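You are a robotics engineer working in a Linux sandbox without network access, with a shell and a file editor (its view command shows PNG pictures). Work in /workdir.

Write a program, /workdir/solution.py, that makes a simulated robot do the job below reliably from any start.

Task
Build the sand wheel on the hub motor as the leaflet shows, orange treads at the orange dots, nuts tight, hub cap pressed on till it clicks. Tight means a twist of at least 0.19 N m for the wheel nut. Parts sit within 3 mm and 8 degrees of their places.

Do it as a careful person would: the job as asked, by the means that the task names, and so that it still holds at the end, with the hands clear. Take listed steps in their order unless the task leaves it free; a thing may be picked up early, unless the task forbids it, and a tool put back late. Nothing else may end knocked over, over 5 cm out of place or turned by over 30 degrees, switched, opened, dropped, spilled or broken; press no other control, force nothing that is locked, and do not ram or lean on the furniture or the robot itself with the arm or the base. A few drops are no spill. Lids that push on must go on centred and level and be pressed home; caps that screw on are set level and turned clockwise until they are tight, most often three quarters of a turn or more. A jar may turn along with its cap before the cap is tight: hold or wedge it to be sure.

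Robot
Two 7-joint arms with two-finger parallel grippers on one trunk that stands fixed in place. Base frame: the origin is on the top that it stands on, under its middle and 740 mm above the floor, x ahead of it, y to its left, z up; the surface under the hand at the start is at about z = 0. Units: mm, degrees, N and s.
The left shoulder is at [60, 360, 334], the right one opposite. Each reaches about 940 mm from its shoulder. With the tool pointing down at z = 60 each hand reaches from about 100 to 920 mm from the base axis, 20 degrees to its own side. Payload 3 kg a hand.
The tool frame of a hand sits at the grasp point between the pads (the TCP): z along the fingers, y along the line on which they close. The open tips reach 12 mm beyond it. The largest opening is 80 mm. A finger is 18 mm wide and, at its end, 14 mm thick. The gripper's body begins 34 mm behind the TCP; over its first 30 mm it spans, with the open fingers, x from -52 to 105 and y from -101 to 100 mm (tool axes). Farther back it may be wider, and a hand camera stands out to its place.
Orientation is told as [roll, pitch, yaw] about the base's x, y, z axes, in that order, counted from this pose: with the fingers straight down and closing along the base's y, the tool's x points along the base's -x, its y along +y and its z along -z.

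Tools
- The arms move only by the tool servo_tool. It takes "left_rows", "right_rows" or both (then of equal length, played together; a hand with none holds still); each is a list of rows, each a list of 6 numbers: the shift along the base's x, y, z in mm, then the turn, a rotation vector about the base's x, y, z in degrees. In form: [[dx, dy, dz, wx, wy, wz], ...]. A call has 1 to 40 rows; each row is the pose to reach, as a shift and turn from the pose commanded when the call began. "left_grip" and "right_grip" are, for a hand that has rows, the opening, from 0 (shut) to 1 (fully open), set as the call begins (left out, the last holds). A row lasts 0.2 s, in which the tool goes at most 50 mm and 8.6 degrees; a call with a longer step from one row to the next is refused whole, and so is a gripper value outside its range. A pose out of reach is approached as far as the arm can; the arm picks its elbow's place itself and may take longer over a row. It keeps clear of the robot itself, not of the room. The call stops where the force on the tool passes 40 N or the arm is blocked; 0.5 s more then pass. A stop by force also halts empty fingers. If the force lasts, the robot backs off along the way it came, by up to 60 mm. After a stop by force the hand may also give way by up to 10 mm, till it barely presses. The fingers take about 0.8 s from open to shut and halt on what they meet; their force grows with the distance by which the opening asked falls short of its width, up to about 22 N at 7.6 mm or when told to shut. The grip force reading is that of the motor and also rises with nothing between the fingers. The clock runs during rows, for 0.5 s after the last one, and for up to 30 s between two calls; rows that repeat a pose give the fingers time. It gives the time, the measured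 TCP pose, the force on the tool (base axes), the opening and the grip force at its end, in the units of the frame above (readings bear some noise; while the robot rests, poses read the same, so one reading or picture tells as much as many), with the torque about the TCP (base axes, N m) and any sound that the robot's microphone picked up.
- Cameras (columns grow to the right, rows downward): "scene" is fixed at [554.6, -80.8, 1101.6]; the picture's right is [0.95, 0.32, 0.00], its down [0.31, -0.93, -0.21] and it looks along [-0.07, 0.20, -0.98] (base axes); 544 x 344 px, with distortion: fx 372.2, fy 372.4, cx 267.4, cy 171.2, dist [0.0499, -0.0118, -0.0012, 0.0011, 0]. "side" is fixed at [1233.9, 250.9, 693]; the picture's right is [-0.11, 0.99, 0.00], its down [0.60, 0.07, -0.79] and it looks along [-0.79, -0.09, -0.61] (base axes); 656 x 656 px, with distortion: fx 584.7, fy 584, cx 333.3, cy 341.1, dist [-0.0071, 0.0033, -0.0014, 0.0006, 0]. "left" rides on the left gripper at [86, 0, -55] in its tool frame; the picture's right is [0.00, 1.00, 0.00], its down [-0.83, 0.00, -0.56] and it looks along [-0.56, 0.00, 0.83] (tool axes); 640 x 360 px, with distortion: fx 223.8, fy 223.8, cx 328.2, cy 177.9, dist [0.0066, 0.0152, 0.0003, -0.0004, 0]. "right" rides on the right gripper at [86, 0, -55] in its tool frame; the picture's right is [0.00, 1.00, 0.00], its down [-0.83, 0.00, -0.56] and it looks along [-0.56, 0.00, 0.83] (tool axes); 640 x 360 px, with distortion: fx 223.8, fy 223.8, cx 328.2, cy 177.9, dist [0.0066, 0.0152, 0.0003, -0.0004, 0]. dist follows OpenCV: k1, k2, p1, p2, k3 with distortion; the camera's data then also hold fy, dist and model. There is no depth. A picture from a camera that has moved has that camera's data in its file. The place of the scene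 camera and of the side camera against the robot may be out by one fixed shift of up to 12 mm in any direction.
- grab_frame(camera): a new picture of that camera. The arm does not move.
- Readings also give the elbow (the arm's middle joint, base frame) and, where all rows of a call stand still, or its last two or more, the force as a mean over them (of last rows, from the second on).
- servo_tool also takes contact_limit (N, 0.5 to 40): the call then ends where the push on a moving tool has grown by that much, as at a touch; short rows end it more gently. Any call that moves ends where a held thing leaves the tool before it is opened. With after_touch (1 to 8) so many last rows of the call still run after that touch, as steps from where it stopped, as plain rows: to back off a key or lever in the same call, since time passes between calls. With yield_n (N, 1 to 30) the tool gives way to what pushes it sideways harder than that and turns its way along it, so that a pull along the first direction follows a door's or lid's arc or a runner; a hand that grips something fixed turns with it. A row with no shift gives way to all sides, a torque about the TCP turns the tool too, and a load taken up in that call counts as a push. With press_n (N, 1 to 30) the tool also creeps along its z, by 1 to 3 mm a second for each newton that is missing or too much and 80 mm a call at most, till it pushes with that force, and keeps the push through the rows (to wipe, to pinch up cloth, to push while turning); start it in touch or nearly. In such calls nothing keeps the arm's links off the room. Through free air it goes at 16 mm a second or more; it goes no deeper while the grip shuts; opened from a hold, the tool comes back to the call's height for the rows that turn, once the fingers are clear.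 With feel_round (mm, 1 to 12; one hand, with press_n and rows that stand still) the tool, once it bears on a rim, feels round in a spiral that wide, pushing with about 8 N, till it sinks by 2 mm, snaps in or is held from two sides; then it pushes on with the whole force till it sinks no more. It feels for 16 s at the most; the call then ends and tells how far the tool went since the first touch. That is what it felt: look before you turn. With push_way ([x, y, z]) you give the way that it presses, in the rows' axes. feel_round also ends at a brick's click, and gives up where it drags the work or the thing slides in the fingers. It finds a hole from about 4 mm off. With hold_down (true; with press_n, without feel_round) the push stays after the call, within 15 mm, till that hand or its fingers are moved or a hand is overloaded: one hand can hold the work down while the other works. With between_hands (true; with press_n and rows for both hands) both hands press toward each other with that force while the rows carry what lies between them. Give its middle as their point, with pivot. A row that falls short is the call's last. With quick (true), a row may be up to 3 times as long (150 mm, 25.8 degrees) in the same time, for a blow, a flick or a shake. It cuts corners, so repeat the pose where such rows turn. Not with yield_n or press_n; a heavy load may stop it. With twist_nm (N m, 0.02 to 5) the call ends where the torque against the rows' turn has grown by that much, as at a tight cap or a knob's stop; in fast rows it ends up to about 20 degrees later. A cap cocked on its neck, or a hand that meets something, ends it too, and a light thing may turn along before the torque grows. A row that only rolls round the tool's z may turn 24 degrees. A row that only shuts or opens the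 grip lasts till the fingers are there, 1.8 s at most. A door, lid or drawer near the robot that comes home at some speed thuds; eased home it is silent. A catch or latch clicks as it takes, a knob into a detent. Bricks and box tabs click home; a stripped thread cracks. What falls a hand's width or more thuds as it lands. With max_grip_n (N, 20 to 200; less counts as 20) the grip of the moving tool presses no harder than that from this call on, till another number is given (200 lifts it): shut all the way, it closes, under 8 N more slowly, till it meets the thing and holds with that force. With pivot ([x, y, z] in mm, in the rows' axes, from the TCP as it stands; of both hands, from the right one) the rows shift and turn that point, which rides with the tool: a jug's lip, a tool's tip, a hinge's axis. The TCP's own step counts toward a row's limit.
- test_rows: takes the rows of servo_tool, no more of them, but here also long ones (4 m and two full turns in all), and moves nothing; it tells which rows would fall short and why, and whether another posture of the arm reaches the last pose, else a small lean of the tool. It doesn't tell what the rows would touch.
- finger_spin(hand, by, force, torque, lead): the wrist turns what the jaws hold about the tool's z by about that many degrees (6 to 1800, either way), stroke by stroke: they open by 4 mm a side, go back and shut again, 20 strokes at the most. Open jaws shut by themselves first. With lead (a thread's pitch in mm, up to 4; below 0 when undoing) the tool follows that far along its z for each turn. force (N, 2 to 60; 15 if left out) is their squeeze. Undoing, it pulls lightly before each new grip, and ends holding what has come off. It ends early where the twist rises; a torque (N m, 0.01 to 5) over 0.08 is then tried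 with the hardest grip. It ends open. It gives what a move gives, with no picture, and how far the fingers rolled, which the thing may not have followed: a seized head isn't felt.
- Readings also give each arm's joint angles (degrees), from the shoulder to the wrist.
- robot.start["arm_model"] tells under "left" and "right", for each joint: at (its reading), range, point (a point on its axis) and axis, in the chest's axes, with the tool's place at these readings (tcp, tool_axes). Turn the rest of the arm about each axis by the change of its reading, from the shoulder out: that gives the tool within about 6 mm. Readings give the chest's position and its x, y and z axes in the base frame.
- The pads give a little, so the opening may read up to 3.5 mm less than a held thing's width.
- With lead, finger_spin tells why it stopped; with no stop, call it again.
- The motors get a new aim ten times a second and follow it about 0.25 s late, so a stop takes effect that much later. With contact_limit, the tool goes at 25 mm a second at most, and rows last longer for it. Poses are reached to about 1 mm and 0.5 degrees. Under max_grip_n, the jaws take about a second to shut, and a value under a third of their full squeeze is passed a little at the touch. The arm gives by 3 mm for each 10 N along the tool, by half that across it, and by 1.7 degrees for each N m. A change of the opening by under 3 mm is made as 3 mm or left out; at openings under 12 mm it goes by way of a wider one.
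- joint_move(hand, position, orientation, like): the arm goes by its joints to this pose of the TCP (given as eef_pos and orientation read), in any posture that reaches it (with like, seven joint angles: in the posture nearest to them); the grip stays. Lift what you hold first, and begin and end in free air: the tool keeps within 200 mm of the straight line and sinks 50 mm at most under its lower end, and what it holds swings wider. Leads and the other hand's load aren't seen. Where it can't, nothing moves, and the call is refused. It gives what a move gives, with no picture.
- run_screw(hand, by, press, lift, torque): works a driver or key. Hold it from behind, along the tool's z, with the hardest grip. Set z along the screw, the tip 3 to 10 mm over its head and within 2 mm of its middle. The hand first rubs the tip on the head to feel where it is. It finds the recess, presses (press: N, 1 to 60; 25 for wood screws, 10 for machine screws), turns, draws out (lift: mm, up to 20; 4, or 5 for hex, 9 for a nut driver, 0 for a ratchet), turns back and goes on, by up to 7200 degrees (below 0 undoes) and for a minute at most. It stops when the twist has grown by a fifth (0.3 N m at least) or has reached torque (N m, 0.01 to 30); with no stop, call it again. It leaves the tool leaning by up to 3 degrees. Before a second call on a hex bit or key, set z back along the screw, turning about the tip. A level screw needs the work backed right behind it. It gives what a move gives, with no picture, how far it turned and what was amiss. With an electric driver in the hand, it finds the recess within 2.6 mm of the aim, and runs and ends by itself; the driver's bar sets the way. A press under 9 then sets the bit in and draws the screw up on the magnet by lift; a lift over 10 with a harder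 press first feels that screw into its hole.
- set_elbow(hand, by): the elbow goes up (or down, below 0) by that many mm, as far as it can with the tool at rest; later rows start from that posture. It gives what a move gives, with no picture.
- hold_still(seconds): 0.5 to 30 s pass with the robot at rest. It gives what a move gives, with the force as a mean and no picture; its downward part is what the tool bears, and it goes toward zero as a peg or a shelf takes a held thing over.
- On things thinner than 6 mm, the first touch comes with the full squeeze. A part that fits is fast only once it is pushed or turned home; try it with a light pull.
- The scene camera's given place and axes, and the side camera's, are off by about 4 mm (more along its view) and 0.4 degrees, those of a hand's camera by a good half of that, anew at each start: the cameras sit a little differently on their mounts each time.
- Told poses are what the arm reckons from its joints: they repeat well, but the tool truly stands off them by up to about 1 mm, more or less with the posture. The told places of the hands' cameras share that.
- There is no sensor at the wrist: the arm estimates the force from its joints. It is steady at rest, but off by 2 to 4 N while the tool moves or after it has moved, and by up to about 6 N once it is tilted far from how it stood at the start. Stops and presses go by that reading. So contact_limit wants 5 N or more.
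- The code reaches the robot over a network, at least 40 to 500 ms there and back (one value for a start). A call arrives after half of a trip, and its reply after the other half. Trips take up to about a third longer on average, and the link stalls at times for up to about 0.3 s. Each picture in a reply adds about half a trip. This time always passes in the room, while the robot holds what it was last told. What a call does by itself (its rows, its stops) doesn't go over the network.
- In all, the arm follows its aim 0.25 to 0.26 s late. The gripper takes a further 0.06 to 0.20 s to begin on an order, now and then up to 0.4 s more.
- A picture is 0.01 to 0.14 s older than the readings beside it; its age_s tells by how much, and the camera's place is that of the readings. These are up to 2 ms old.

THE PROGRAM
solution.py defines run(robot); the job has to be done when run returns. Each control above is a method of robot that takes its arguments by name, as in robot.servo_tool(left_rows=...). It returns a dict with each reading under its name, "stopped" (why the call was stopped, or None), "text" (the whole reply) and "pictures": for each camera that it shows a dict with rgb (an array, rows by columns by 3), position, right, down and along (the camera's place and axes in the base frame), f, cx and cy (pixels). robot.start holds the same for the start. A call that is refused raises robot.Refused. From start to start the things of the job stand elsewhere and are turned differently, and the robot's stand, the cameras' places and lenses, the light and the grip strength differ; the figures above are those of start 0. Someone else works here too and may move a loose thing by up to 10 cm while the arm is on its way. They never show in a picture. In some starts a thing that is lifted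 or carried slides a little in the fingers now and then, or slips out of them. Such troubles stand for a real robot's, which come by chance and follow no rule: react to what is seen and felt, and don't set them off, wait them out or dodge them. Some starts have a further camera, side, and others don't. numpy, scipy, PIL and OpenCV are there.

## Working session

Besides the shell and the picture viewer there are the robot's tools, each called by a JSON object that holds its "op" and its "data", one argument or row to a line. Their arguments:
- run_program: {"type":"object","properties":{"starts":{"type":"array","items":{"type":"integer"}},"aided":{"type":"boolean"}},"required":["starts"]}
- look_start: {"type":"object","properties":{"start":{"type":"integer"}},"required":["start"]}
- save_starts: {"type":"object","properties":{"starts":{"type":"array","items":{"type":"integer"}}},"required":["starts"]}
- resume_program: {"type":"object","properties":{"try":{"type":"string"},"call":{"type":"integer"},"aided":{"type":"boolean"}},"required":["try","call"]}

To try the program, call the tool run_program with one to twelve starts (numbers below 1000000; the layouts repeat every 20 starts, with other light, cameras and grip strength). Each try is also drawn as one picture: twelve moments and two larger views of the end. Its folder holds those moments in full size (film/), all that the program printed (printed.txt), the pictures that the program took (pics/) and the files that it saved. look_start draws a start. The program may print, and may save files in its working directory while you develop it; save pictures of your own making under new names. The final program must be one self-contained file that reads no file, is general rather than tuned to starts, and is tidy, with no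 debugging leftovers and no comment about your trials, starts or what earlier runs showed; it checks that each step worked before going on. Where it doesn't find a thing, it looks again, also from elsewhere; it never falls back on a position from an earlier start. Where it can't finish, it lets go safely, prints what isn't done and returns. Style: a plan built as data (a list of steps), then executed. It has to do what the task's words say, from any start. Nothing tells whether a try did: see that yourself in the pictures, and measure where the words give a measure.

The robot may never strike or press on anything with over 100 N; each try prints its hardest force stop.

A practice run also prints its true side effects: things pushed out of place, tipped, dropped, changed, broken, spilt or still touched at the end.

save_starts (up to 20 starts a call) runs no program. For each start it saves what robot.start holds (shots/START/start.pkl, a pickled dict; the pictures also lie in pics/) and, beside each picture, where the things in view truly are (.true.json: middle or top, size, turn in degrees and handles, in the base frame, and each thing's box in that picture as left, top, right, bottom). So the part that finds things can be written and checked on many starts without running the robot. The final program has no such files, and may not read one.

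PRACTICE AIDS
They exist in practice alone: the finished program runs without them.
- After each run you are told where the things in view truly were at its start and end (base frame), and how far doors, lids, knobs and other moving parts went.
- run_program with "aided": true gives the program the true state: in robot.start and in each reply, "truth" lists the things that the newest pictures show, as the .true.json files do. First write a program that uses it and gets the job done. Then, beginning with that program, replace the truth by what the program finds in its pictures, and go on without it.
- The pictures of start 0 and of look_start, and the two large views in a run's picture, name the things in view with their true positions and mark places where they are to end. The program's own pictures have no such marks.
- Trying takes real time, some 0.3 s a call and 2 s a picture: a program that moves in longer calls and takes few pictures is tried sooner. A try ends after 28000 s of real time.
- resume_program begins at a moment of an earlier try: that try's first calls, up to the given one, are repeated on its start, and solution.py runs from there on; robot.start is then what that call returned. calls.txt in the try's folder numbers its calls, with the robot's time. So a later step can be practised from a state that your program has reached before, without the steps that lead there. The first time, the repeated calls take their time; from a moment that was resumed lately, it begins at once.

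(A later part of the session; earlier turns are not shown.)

View /workdir/view/a.png

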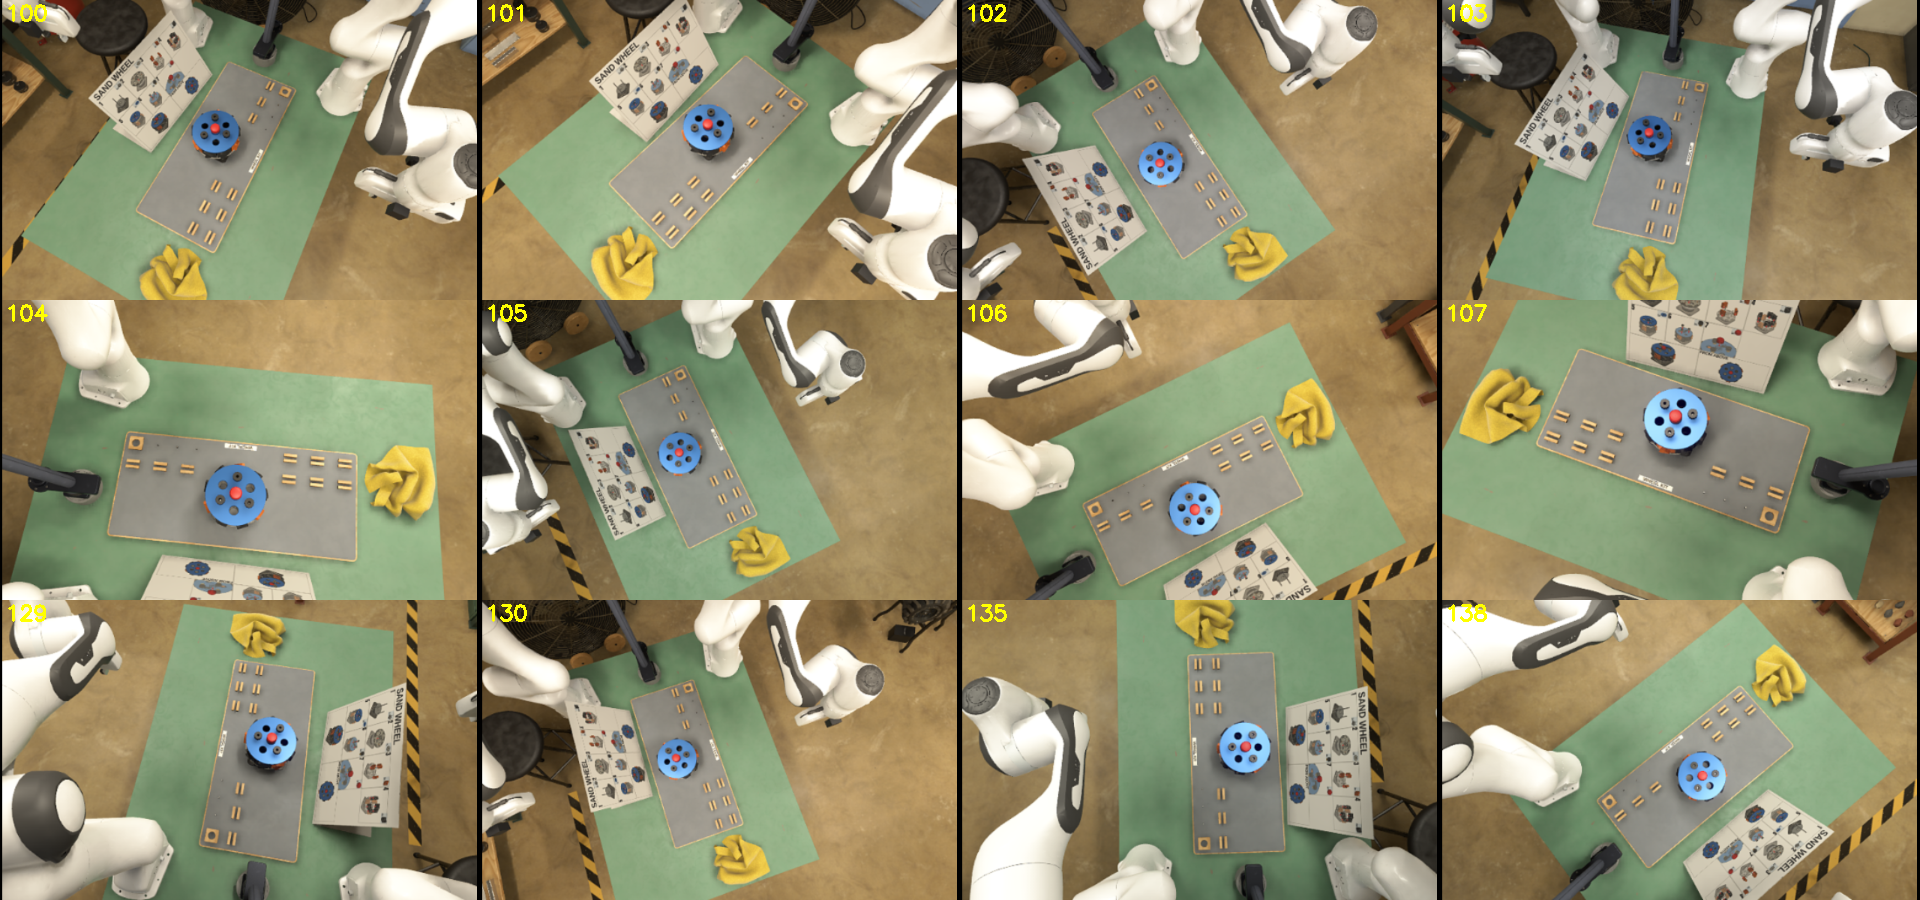

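```bash
cd /workdir && cmp solution.py dev/solution_047_clean.py && echo same && wc -l solution.py && python3 -m py_compile solution.py && echo compiles && grep -nE "open\(|pickle|truth|imwrite|np\.save|\.true" solution.py | head; ls; ls tries 2>/dev/null | tail -20
```

```text
same
2033 solution.py
compiles
__pycache__
dev
pics
runs
shots
solution.py
src
start0
view
```

{"op": "run_program", "data": {
  "starts": [128,131,132,133,134,136,137,139],
  "aided": false
}}

```text
start 128: the program ran to its end; ended at 2041 s after 851 calls; force stops 0; side effects: none; picture: runs/048_start128/film.png
truly, at the start (base frame, mm): slotted rim middle [739.0, -32.0, 25.0], turned 179.0 degrees; orange tread middle [687.0, 89.0, 41.0], turned 90.0 degrees; black tread middle [770.0, 89.0, 41.0], turned 90.0 degrees; black tread middle [570.0, 50.0, 40.0], turned -118.0 degrees; orange tread middle [621.0, 224.0, 18.0], turned -104.0 degrees; black tread middle [740.0, 208.0, 16.0], turned -12.0 degrees; black tread middle [660.0, 199.0, 33.0], turned -40.0 degrees; orange tread middle [213.0, 89.0, 41.0], turned 90.0 degrees; black tread middle [296.0, 89.0, 41.0], turned 90.0 degrees; black tread middle [130.0, 89.0, 41.0], turned 90.0 degrees; outer rim middle [199.0, -38.0, 23.0], turned -6.0 degrees; wheel nut middle [312.0, 235.0, 12.0], turned -27.0 degrees; wheel nut middle [239.0, 159.0, 23.0], turned -24.0 degrees; wheel nut middle [212.0, 206.0, 12.0], turned -21.0 degrees; hub cap middle [147.0, 204.0, 14.0], turned 61.0 degrees; wheel leaflet middle [540.0, -268.0, 133.0], turned -178.0 degrees
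truly, at the end (base frame, mm): slotted rim middle [450.0, 11.0, 71.0], turned -61.0 degrees; orange tread middle [385.0, -25.0, 86.0], turned -150.0 degrees; black tread middle [475.0, -59.0, 86.0], turned -71.0 degrees; black tread middle [403.0, 69.0, 86.0], turned 129.0 degrees; orange tread middle [451.0, 86.0, 86.0], turned 89.0 degrees; black tread middle [377.0, 25.0, 86.0], turned 169.0 degrees; black tread middle [424.0, -58.0, 86.0], turned -111.0 degrees; orange tread middle [514.0, -28.0, 86.0], turned -31.0 degrees; black tread middle [523.0, 23.0, 86.0], turned 9.0 degrees; black tread middle [499.0, 67.0, 86.0], turned 49.0 degrees; outer rim middle [451.0, 10.0, 121.0], turned 179.0 degrees; wheel nut middle [412.0, -11.0, 133.0], turned -130.0 degrees; wheel nut middle [488.0, -12.0, 133.0], turned -50.0 degrees; wheel nut middle [451.0, 54.0, 133.0], turned -70.0 degrees; hub cap middle [451.0, 10.0, 139.0], turned 1.0 degrees; wheel leaflet middle [540.0, -268.0, 133.0], turned -178.0 degrees
find the hub motor
calibrate the hand cameras
look for the parts
make room round the motor
put the slotted rim on the studs
put an orange tread in slot 1
put an orange tread in slot 4
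put an orange tread in slot 7
  trouble: no hand could take the orange tread at [625. 226.  20.]
put an orange tread in slot 7
  trouble: the orange tread at [623. 219.  18.] is not as it was seen before
put an orange tread in slot 7
  trouble: the orange tread can't be passed on as it is held; it has to be set down and taken anew
put an orange tread in slot 7
put a black tread in slot 2
put a black tread in slot 3
put a black tread in slot 5
put a black tread in slot 6
put a black tread in slot 8
put a black tread in slot 9
  trouble: the black tread can't be passed on as it is held; it has to be set down and taken anew
put a black tread in slot 9
check the treads
put the outer rim on
set nut 1 on its stud
screw nut 1 down
set nut 2 on its stud
screw nut 2 down
set nut 3 on its stud
screw nut 3 down
tighten nut 1
tighten nut 2
tighten nut 3
set the hub cap on
press the hub cap home
clear the hands
The wheel is built.

start 131: the program ran to its end; ended at 2234 s after 1011 calls; force stops 0; side effects: none; picture: runs/048_start131/film.png
truly, at the start (base frame, mm): slotted rim middle [762.0, -38.0, 25.0], turned -160.0 degrees; orange tread middle [737.0, 89.0, 41.0], turned 90.0 degrees; black tread middle [820.0, 89.0, 41.0], turned 90.0 degrees; black tread middle [589.0, 74.0, 26.0], turned 132.0 degrees; orange tread middle [609.0, 247.0, 29.0], turned -58.0 degrees; black tread middle [820.0, 155.0, 41.0], turned 90.0 degrees; black tread middle [737.0, 155.0, 41.0], turned 90.0 degrees; orange tread middle [263.0, 89.0, 41.0], turned 90.0 degrees; black tread middle [346.0, 89.0, 41.0], turned 90.0 degrees; black tread middle [180.0, 89.0, 41.0], turned 90.0 degrees; outer rim middle [238.0, -38.0, 23.0], turned 165.0 degrees; wheel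 nut middle [361.0, 186.0, 23.0], turned -51.0 degrees; wheel nut middle [307.0, 168.0, 23.0], turned -101.0 degrees; wheel nut middle [228.0, 238.0, 12.0], turned 154.0 degrees; hub cap middle [127.0, 165.0, 14.0], turned -35.0 degrees; wheel leaflet middle [541.0, -270.0, 133.0], turned -179.0 degrees
truly, at the end (base frame, mm): slotted rim middle [500.0, 10.0, 71.0], turned 179.0 degrees; orange tread middle [563.0, -28.0, 86.0], turned -32.0 degrees; black tread middle [524.0, -60.0, 86.0], turned -70.0 degrees; black tread middle [573.0, 22.0, 86.0], turned 9.0 degrees; orange tread middle [435.0, -26.0, 86.0], turned -151.0 degrees; black tread middle [473.0, -59.0, 86.0], turned -112.0 degrees; black tread middle [427.0, 24.0, 86.0], turned 169.0 degrees; orange tread middle [501.0, 84.0, 86.0], turned 89.0 degrees; black tread middle [453.0, 68.0, 86.0], turned 129.0 degrees; black tread middle [548.0, 66.0, 86.0], turned 49.0 degrees; outer rim middle [499.0, 10.0, 121.0], turned -60.0 degrees; wheel nut middle [461.0, -12.0, 133.0], turned -135.0 degrees; wheel nut middle [538.0, -12.0, 133.0], turned 100.0 degrees; wheel nut middle [500.0, 54.0, 133.0], turned -151.0 degrees; hub cap middle [499.0, 10.0, 139.0], turned -94.0 degrees; wheel leaflet middle [541.0, -270.0, 133.0], turned -179.0 degrees
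find the hub motor
calibrate the hand cameras
look for the parts
make room round the motor
put the slotted rim on the studs
put an orange tread in slot 1
put an orange tread in slot 4
put an orange tread in slot 7
  trouble: the orange tread slipped out of the left hand at [653.  14. 141.]
put an orange tread in slot 7
put a black tread in slot 2
put a black tread in slot 3
  trouble: the black tread slipped out of the right hand at [242.  82. 114.]
put a black tread in slot 3
put a black tread in slot 5
the black tread stopped 8 mm over its seat
put a black tread in slot 6
put a black tread in slot 8
put a black tread in slot 9
check the treads
put the outer rim on
set nut 1 on its stud
screw nut 1 down
set nut 2 on its stud
  trouble: the wheel nut slipped out of the right hand at [361. 142. 120.]
set nut 2 on its stud
  trouble: the right hand shut to 0.0 mm at the wheel nut
set nut 2 on its stud
  trouble: the wheel nut at [310. 167.  25.] is not as it was seen before
set nut 2 on its stud
  trouble: the wheel nut slipped out of the right hand at [469. 188. 214.]
set nut 2 on its stud
screw nut 2 down
set nut 3 on its stud
screw nut 3 down
tighten nut 1
tighten nut 2
tighten nut 3
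set the hub cap on
press the hub cap home
clear the hands
The wheel is built.

start 132: the program ran to its end; ended at 2139 s after 763 calls; force stops 0; side effects: none; picture: runs/048_start132/film.png
truly, at the start (base frame, mm): slotted rim middle [778.0, -87.0, 25.0], turned -179.0 degrees; orange tread middle [687.0, 89.0, 41.0], turned 90.0 degrees; black tread middle [770.0, 89.0, 41.0], turned 90.0 degrees; black tread middle [604.0, 89.0, 41.0], turned 90.0 degrees; orange tread middle [607.0, 252.0, 29.0], turned 146.0 degrees; black tread middle [810.0, 155.0, 40.0], turned -3.0 degrees; black tread middle [637.0, 174.0, 40.0], turned 160.0 degrees; orange tread middle [213.0, 89.0, 41.0], turned 90.0 degrees; black tread middle [296.0, 89.0, 41.0], turned 90.0 degrees; black tread middle [130.0, 89.0, 41.0], turned 90.0 degrees; outer rim middle [188.0, -38.0, 23.0], turned 165.0 degrees; wheel nut middle [304.0, 161.0, 23.0], turned 118.0 degrees; wheel nut middle [270.0, 241.0, 12.0], turned 24.0 degrees; wheel nut middle [171.0, 235.0, 12.0], turned -100.0 degrees; hub cap middle [104.0, 214.0, 12.0], turned 50.0 degrees; wheel leaflet middle [426.0, -271.0, 133.0], turned -177.0 degrees
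truly, at the end (base frame, mm): slotted rim middle [450.0, 10.0, 71.0], turned 179.0 degrees; orange tread middle [385.0, -27.0, 86.0], turned -151.0 degrees; black tread middle [474.0, -60.0, 86.0], turned -70.0 degrees; black tread middle [403.0, 67.0, 86.0], turned 130.0 degrees; orange tread middle [451.0, 84.0, 86.0], turned 89.0 degrees; black tread middle [523.0, 21.0, 86.0], turned 9.0 degrees; black tread middle [423.0, -60.0, 86.0], turned -111.0 degrees; orange tread middle [513.0, -28.0, 86.0], turned -31.0 degrees; black tread middle [377.0, 24.0, 86.0], turned 169.0 degrees; black tread middle [498.0, 66.0, 86.0], turned 49.0 degrees; outer rim middle [450.0, 10.0, 121.0], turned -60.0 degrees; wheel nut middle [411.0, -12.0, 133.0], turned 123.0 degrees; wheel nut middle [488.0, -13.0, 133.0], turned 23.0 degrees; wheel nut middle [450.0, 54.0, 133.0], turned 178.0 degrees; hub cap middle [450.0, 10.0, 139.0], turned 24.0 degrees; wheel leaflet middle [426.0, -271.0, 133.0], turned -177.0 degrees
find the hub motor
calibrate the hand cameras
look for the parts
make room round the motor
put the slotted rim on the studs
put an orange tread in slot 1
put an orange tread in slot 4
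put an orange tread in slot 7
put a black tread in slot 2
the black tread stopped 9 mm over its seat
put a black tread in slot 3
put a black tread in slot 5
put a black tread in slot 6
put a black tread in slot 8
put a black tread in slot 9
check the treads
put the outer rim on
set nut 1 on its stud
screw nut 1 down
set nut 2 on its stud
screw nut 2 down
set nut 3 on its stud
screw nut 3 down
tighten nut 1
tighten nut 2
tighten nut 3
set the hub cap on
  trouble: the hub cap at [104. 214.  12.] is not as it was seen before
set the hub cap on
press the hub cap home
clear the hands
The wheel is built.

start 133: the program ran to its end; ended at 1586 s after 721 calls; force stops 0; side effects: none; picture: runs/048_start133/film.png
truly, at the start (base frame, mm): slotted rim middle [712.0, -38.0, 25.0], turned -160.0 degrees; orange tread middle [687.0, 89.0, 41.0], turned 90.0 degrees; black tread middle [770.0, 89.0, 41.0], turned 90.0 degrees; black tread middle [604.0, 89.0, 41.0], turned 90.0 degrees; orange tread middle [532.0, 117.0, 40.0], turned 140.0 degrees; black tread middle [765.0, 248.0, 14.0], turned 5.0 degrees; black tread middle [670.0, 209.0, 29.0], turned -106.0 degrees; orange tread middle [213.0, 89.0, 41.0], turned 90.0 degrees; black tread middle [296.0, 89.0, 41.0], turned 90.0 degrees; black tread middle [130.0, 89.0, 41.0], turned 90.0 degrees; outer rim middle [188.0, -38.0, 23.0], turned 165.0 degrees; wheel nut middle [315.0, 241.0, 12.0], turned -90.0 degrees; wheel nut middle [245.0, 252.0, 12.0], turned -60.0 degrees; wheel nut middle [196.0, 188.0, 23.0], turned -30.0 degrees; hub cap middle [109.0, 227.0, 12.0], turned 102.0 degrees; wheel leaflet middle [422.0, -275.0, 133.0], turned -172.0 degrees
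truly, at the end (base frame, mm): slotted rim middle [450.0, 10.0, 71.0], turned 60.0 degrees; orange tread middle [514.0, -26.0, 86.0], turned -29.0 degrees; black tread middle [377.0, 23.0, 86.0], turned 170.0 degrees; black tread middle [523.0, 24.0, 86.0], turned 10.0 degrees; orange tread middle [386.0, -27.0, 86.0], turned -150.0 degrees; black tread middle [476.0, -59.0, 86.0], turned -70.0 degrees; black tread middle [402.0, 67.0, 86.0], turned 130.0 degrees; orange tread middle [450.0, 85.0, 86.0], turned 90.0 degrees; black tread middle [497.0, 68.0, 86.0], turned 50.0 degrees; black tread middle [425.0, -59.0, 86.0], turned -110.0 degrees; outer rim middle [450.0, 11.0, 121.0], turned -60.0 degrees; wheel nut middle [412.0, -11.0, 133.0], turned 56.0 degrees; wheel nut middle [450.0, 55.0, 133.0], turned -39.0 degrees; wheel nut middle [488.0, -11.0, 133.0], turned -112.0 degrees; hub cap middle [450.0, 11.0, 139.0], turned 135.0 degrees; wheel leaflet middle [422.0, -275.0, 133.0], turned -172.0 degrees
find the hub motor
calibrate the hand cameras
look for the parts
make room round the motor
put the slotted rim on the studs
put an orange tread in slot 1
put an orange tread in slot 4
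put an orange tread in slot 7
put a black tread in slot 2
put a black tread in slot 3
put a black tread in slot 5
put a black tread in slot 6
put a black tread in slot 8
put a black tread in slot 9
check the treads
put the outer rim on
the outer rim stopped 14 mm over its seat
set nut 1 on its stud
screw nut 1 down
set nut 2 on its stud
screw nut 2 down
set nut 3 on its stud
screw nut 3 down
tighten nut 1
tighten nut 2
tighten nut 3
set the hub cap on
press the hub cap home
clear the hands
The wheel is built.

start 134: the program ran to its end; ended at 3422 s after 1747 calls; force stops 0; side effects: none; picture: runs/048_start134/film.png
truly, at the start (base frame, mm): slotted rim middle [712.0, -38.0, 25.0], turned -160.0 degrees; orange tread middle [687.0, 89.0, 41.0], turned 90.0 degrees; black tread middle [770.0, 89.0, 41.0], turned 90.0 degrees; black tread middle [559.0, 70.0, 40.0], turned -80.0 degrees; orange tread middle [542.0, 129.0, 25.0], turned 173.0 degrees; black tread middle [757.0, 213.0, 20.0], turned 127.0 degrees; black tread middle [635.0, 125.0, 25.0], turned -170.0 degrees; orange tread middle [213.0, 89.0, 41.0], turned 90.0 degrees; black tread middle [357.0, 75.0, 25.0], turned 10.0 degrees; black tread middle [130.0, 89.0, 41.0], turned 90.0 degrees; outer rim middle [188.0, -38.0, 23.0], turned 165.0 degrees; wheel nut middle [315.0, 152.0, 23.0], turned 180.0 degrees; wheel nut middle [292.0, 236.0, 12.0], turned 91.0 degrees; wheel nut middle [213.0, 208.0, 12.0], turned 174.0 degrees; hub cap middle [33.0, 172.0, 12.0], turned -164.0 degrees; wheel leaflet middle [468.0, -276.0, 133.0], turned 171.0 degrees
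truly, at the end (base frame, mm): slotted rim middle [450.0, 9.0, 71.0], turned 179.0 degrees; orange tread middle [451.0, 84.0, 86.0], turned 89.0 degrees; black tread middle [404.0, 67.0, 86.0], turned 129.0 degrees; black tread middle [378.0, 23.0, 86.0], turned 169.0 degrees; orange tread middle [514.0, -28.0, 86.0], turned -31.0 degrees; black tread middle [475.0, -60.0, 86.0], turned -71.0 degrees; black tread middle [501.0, 66.0, 94.0], turned 49.0 degrees; orange tread middle [386.0, -27.0, 86.0], turned -151.0 degrees; black tread middle [524.0, 22.0, 86.0], turned 9.0 degrees; black tread middle [424.0, -60.0, 86.0], turned -111.0 degrees; outer rim middle [451.0, 9.0, 126.0], turned 59.0 degrees; wheel nut middle [489.0, -13.0, 137.0], turned -100.0 degrees; wheel nut middle [348.0, -146.0, 12.0], turned 43.0 degrees; wheel nut middle [488.0, 29.0, 131.0], turned 133.0 degrees; hub cap middle [33.0, 172.0, 12.0], turned -164.0 degrees; wheel leaflet middle [468.0, -278.0, 133.0], turned 171.0 degrees
find the hub motor
calibrate the hand cameras
look for the parts
make room round the motor
  trouble: the black tread slipped out of the right hand at [370. 102. 113.]
make room round the motor
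put the slotted rim on the studs
  trouble: the slotted rim slipped out of the right hand at [712. -38.  68.]
put the slotted rim on the studs
put an orange tread in slot 1
put an orange tread in slot 4
put an orange tread in slot 7
  trouble: no hand could take the orange tread at [538. 128.  28.]
put an orange tread in slot 7
put a black tread in slot 2
put a black tread in slot 3
put a black tread in slot 5
put a black tread in slot 6
the black tread stopped 9 mm over its seat
put a black tread in slot 8
put a black tread in slot 9
  trouble: the black tread can't be passed on as it is held; it has to be set down and taken anew
put a black tread in slot 9
check the treads
put the outer rim on
  trouble: not in place: outer rim at [451.  10. 124.]
put the outer rim on
  trouble: not in place: outer rim at [450.  10. 124.]
put the outer rim on
the outer rim stopped 5 mm over its seat
set nut 1 on its stud
screw nut 1 down
set nut 2 on its stud
  trouble: the right hand shut to 0.0 mm at the wheel nut
set nut 2 on its stud
  trouble: the wheel nut at [292. 235.  11.] is not as it was seen before
set nut 2 on its stud
  trouble: not in place: wheel nut at [451.  52. 153.]
set nut 2 on its stud
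  trouble: not in place: wheel nut at [452.  52. 148.]
set nut 2 on its stud
  trouble: not in place: wheel nut at [451.  53. 147.]
set nut 2 on its stud
  trouble: no loose wheel nut is to be seen
set nut 2 on its stud
  trouble: no hand could take the wheel nut at [ 349. -141.   12.]
set nut 2 on its stud
  trouble: no hand could take the wheel nut at [ 349. -141.   13.]
set nut 2 on its stud
  trouble: no loose wheel nut is to be seen
set nut 2 on its stud
  trouble: no loose wheel nut is to be seen
Not done: set nut 2 on its stud; screw nut 2 down; set nut 3 on its stud; screw nut 3 down; tighten nut 1; tighten nut 2; tighten nut 3; set the hub cap on; press the hub cap home; clear the hands

start 136: the program ran to its end; ended at 2010 s after 829 calls; force stops 0; side effects: none; picture: runs/048_start136/film.png
truly, at the start (base frame, mm): slotted rim middle [762.0, -38.0, 25.0], turned -160.0 degrees; orange tread middle [740.0, 131.0, 34.0], turned -92.0 degrees; black tread middle [820.0, 89.0, 41.0], turned 90.0 degrees; black tread middle [654.0, 89.0, 41.0], turned 90.0 degrees; orange tread middle [680.0, 254.0, 14.0], turned -150.0 degrees; black tread middle [800.0, 248.0, 14.0], turned -100.0 degrees; black tread middle [738.0, 189.0, 23.0], turned -133.0 degrees; orange tread middle [263.0, 89.0, 41.0], turned 90.0 degrees; black tread middle [346.0, 89.0, 41.0], turned 90.0 degrees; black tread middle [180.0, 89.0, 41.0], turned 90.0 degrees; outer rim middle [238.0, -38.0, 23.0], turned 165.0 degrees; wheel nut middle [349.0, 163.0, 23.0], turned 172.0 degrees; wheel nut middle [318.0, 238.0, 12.0], turned 11.0 degrees; wheel nut middle [270.0, 223.0, 12.0], turned -65.0 degrees; hub cap middle [169.0, 212.0, 12.0], turned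 -172.0 degrees; wheel leaflet middle [501.0, -264.0, 133.0], turned 177.0 degrees
truly, at the end (base frame, mm): slotted rim middle [500.0, 11.0, 71.0], turned 180.0 degrees; orange tread middle [435.0, -26.0, 86.0], turned -151.0 degrees; black tread middle [524.0, -59.0, 86.0], turned -70.0 degrees; black tread middle [452.0, 68.0, 86.0], turned 130.0 degrees; orange tread middle [563.0, -26.0, 86.0], turned -31.0 degrees; black tread middle [572.0, 24.0, 86.0], turned 9.0 degrees; black tread middle [547.0, 68.0, 86.0], turned 50.0 degrees; orange tread middle [500.0, 85.0, 86.0], turned 89.0 degrees; black tread middle [427.0, 24.0, 86.0], turned 170.0 degrees; black tread middle [473.0, -58.0, 86.0], turned -110.0 degrees; outer rim middle [499.0, 11.0, 121.0], turned 60.0 degrees; wheel nut middle [537.0, -12.0, 133.0], turned -60.0 degrees; wheel nut middle [500.0, 54.0, 133.0], turned -171.0 degrees; wheel nut middle [461.0, -11.0, 133.0], turned 143.0 degrees; hub cap middle [499.0, 11.0, 140.0], turned -53.0 degrees; wheel leaflet middle [501.0, -264.0, 133.0], turned 177.0 degrees
find the hub motor
calibrate the hand cameras
look for the parts
make room round the motor
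put the slotted rim on the studs
put an orange tread in slot 1
put an orange tread in slot 4
put an orange tread in slot 7
put a black tread in slot 2
put a black tread in slot 3
put a black tread in slot 5
put a black tread in slot 6
put a black tread in slot 8
put a black tread in slot 9
  trouble: the black tread can't be passed on as it is held; it has to be set down and taken anew
put a black tread in slot 9
check the treads
put the outer rim on
set nut 1 on its stud
screw nut 1 down
set nut 2 on its stud
screw nut 2 down
set nut 3 on its stud
the wheel nut stopped 10 mm over its seat
screw nut 3 down
tighten nut 1
tighten nut 2
tighten nut 3
set the hub cap on
press the hub cap home
clear the hands
The wheel is built.

start 137: the program ran to its end; ended at 1947 s after 747 calls; force stops 0; side effects: none; picture: runs/048_start137/film.png
truly, at the start (base frame, mm): slotted rim middle [712.0, -38.0, 25.0], turned -160.0 degrees; orange tread middle [687.0, 89.0, 41.0], turned 90.0 degrees; black tread middle [770.0, 89.0, 41.0], turned 90.0 degrees; black tread middle [556.0, 65.0, 40.0], turned 137.0 degrees; orange tread middle [601.0, 230.0, 14.0], turned 71.0 degrees; black tread middle [799.0, 187.0, 40.0], turned 103.0 degrees; black tread middle [663.0, 211.0, 29.0], turned 69.0 degrees; orange tread middle [213.0, 89.0, 41.0], turned 90.0 degrees; black tread middle [296.0, 89.0, 41.0], turned 90.0 degrees; black tread middle [130.0, 89.0, 41.0], turned 90.0 degrees; outer rim middle [188.0, -38.0, 23.0], turned 165.0 degrees; wheel nut middle [318.0, 178.0, 23.0], turned -150.0 degrees; wheel nut middle [273.0, 216.0, 12.0], turned -81.0 degrees; wheel nut middle [166.0, 250.0, 12.0], turned 51.0 degrees; hub cap middle [80.0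, 235.0, 12.0], turned 89.0 degrees; wheel leaflet middle [435.0, -274.0, 133.0], turned 178.0 degrees
truly, at the end (base frame, mm): slotted rim middle [450.0, 10.0, 71.0], turned -60.0 degrees; orange tread middle [386.0, -27.0, 86.0], turned -150.0 degrees; black tread middle [476.0, -60.0, 86.0], turned -69.0 degrees; black tread middle [377.0, 22.0, 86.0], turned 170.0 degrees; orange tread middle [450.0, 84.0, 86.0], turned 89.0 degrees; black tread middle [523.0, 23.0, 86.0], turned 10.0 degrees; black tread middle [425.0, -60.0, 86.0], turned -110.0 degrees; orange tread middle [514.0, -27.0, 86.0], turned -30.0 degrees; black tread middle [498.0, 67.0, 86.0], turned 50.0 degrees; black tread middle [403.0, 66.0, 86.0], turned 130.0 degrees; outer rim middle [450.0, 9.0, 121.0], turned 179.0 degrees; wheel nut middle [450.0, 54.0, 133.0], turned 121.0 degrees; wheel nut middle [411.0, -12.0, 133.0], turned 116.0 degrees; wheel nut middle [487.0, -13.0, 133.0], turned 43.0 degrees; hub cap middle [450.0, 9.0, 139.0], turned 153.0 degrees; wheel leaflet middle [435.0, -274.0, 133.0], turned 178.0 degrees
find the hub motor
calibrate the hand cameras
look for the parts
make room round the motor
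put the slotted rim on the studs
put an orange tread in slot 1
put an orange tread in slot 4
put an orange tread in slot 7
put a black tread in slot 2
put a black tread in slot 3
put a black tread in slot 5
put a black tread in slot 6
put a black tread in slot 8
put a black tread in slot 9
check the treads
put the outer rim on
set nut 1 on its stud
screw nut 1 down
set nut 2 on its stud
screw nut 2 down
set nut 3 on its stud
the wheel nut stopped 10 mm over its seat
screw nut 3 down
tighten nut 1
tighten nut 2
tighten nut 3
set the hub cap on
press the hub cap home
clear the hands
The wheel is built.

start 139: the program ran to its end; ended at 2281 s after 1091 calls; force stops 0; side effects: none; picture: runs/048_start139/film.png
truly, at the start (base frame, mm): slotted rim middle [712.0, -38.0, 25.0], turned -160.0 degrees; orange tread middle [687.0, 89.0, 41.0], turned 90.0 degrees; black tread middle [772.0, 138.0, 32.0], turned 157.0 degrees; black tread middle [604.0, 89.0, 41.0], turned 90.0 degrees; orange tread middle [589.0, 277.0, 14.0], turned 24.0 degrees; black tread middle [782.0, 237.0, 24.0], turned -140.0 degrees; black tread middle [660.0, 253.0, 14.0], turned -18.0 degrees; orange tread middle [213.0, 89.0, 41.0], turned 90.0 degrees; black tread middle [296.0, 89.0, 41.0], turned 90.0 degrees; black tread middle [130.0, 89.0, 41.0], turned 90.0 degrees; outer rim middle [188.0, -38.0, 23.0], turned 165.0 degrees; wheel nut middle [275.0, 224.0, 12.0], turned -23.0 degrees; wheel nut middle [255.0, 152.0, 23.0], turned 180.0 degrees; wheel nut middle [184.0, 230.0, 13.0], turned 14.0 degrees; hub cap middle [83.0, 235.0, 12.0], turned 159.0 degrees; wheel leaflet middle [422.0, -280.0, 133.0], turned 176.0 degrees
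truly, at the end (base frame, mm): slotted rim middle [450.0, 10.0, 71.0], turned -61.0 degrees; orange tread middle [385.0, -26.0, 86.0], turned -151.0 degrees; black tread middle [377.0, 24.0, 86.0], turned 170.0 degrees; black tread middle [423.0, -59.0, 86.0], turned -111.0 degrees; orange tread middle [451.0, 84.0, 86.0], turned 89.0 degrees; black tread middle [404.0, 68.0, 86.0], turned 129.0 degrees; black tread middle [499.0, 66.0, 86.0], turned 48.0 degrees; orange tread middle [513.0, -28.0, 86.0], turned -31.0 degrees; black tread middle [474.0, -60.0, 86.0], turned -71.0 degrees; black tread middle [523.0, 22.0, 86.0], turned 9.0 degrees; outer rim middle [450.0, 9.0, 121.0], turned -61.0 degrees; wheel nut middle [411.0, -12.0, 133.0], turned 40.0 degrees; wheel nut middle [488.0, -13.0, 133.0], turned 77.0 degrees; wheel nut middle [450.0, 53.0, 133.0], turned 55.0 degrees; hub cap middle [450.0, 9.0, 139.0], turned -144.0 degrees; wheel leaflet middle [422.0, -280.0, 133.0], turned 176.0 degrees
find the hub motor
calibrate the hand cameras
look for the parts
make room round the motor
put the slotted rim on the studs
put an orange tread in slot 1
put an orange tread in slot 4
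put an orange tread in slot 7
put a black tread in slot 2
put a black tread in slot 3
put a black tread in slot 5
put a black tread in slot 6
put a black tread in slot 8
put a black tread in slot 9
  trouble: the black tread can't be passed on as it is held; it has to be set down and taken anew
put a black tread in slot 9
check the treads
put the outer rim on
set nut 1 on its stud
screw nut 1 down
set nut 2 on its stud
the wheel nut stopped 9 mm over its seat
screw nut 2 down
set nut 3 on its stud
  trouble: the right hand shut to 24.0 mm at the wheel nut
set nut 3 on its stud
  trouble: the right hand shut to 24.2 mm at the wheel nut
set nut 3 on its stud
  trouble: the wheel nut can't be passed on as it is held; it has to be set down and taken anew
set nut 3 on its stud
  trouble: the wheel nut has slid too far to be handed over
set nut 3 on its stud
  trouble: the right hand shut to 24.0 mm at the wheel nut
set nut 3 on its stud
  trouble: the wheel nut has slid too far to be handed over
set nut 3 on its stud
screw nut 3 down
tighten nut 1
tighten nut 2
tighten nut 3
set the hub cap on
  trouble: the right hand stopped 4 mm short at the hub cap
set the hub cap on
  trouble: the right hand can't rise from [ 81. 202. 117.]
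set the hub cap on
press the hub cap home
clear the hands
The wheel is built.
```

```bash
cd /workdir
ls runs/048_start134 runs/048_start134/film; ls runs/048_start134/pics | wc -l; wc -l src/*; head -5 runs/048_start134/calls.txt; df -h /workdir | tail -1
```

```text
runs/048_start134:
calls.txt
film
film.png
pics
printed.txt
solution.py

runs/048_start134/film:
00_0s.png
01_60s.png
02_188s.png
03_318s.png
04_490s.png
05_751s.png
06_1151s.png
07_1417s.png
08_1786s.png
09_2220s.png
10_3080s.png
11_3422s.png
938
   107 src/a_geom.py
   262 src/b_shapes.py
   135 src/c_view.py
   258 src/d_find.py
   208 src/e_arm.py
   219 src/f_bench.py
   236 src/g_plan.py
   531 src/h_job.py
    77 src/z_run.py
  2033 total
1 0.1 s test_rows
2 2.2 s servo_tool
3 2.4 s test_rows
4 5.6 s servo_tool
5 5.8 s grab_frame
/dev/vda        252G  6.0G   76G   8% /
```

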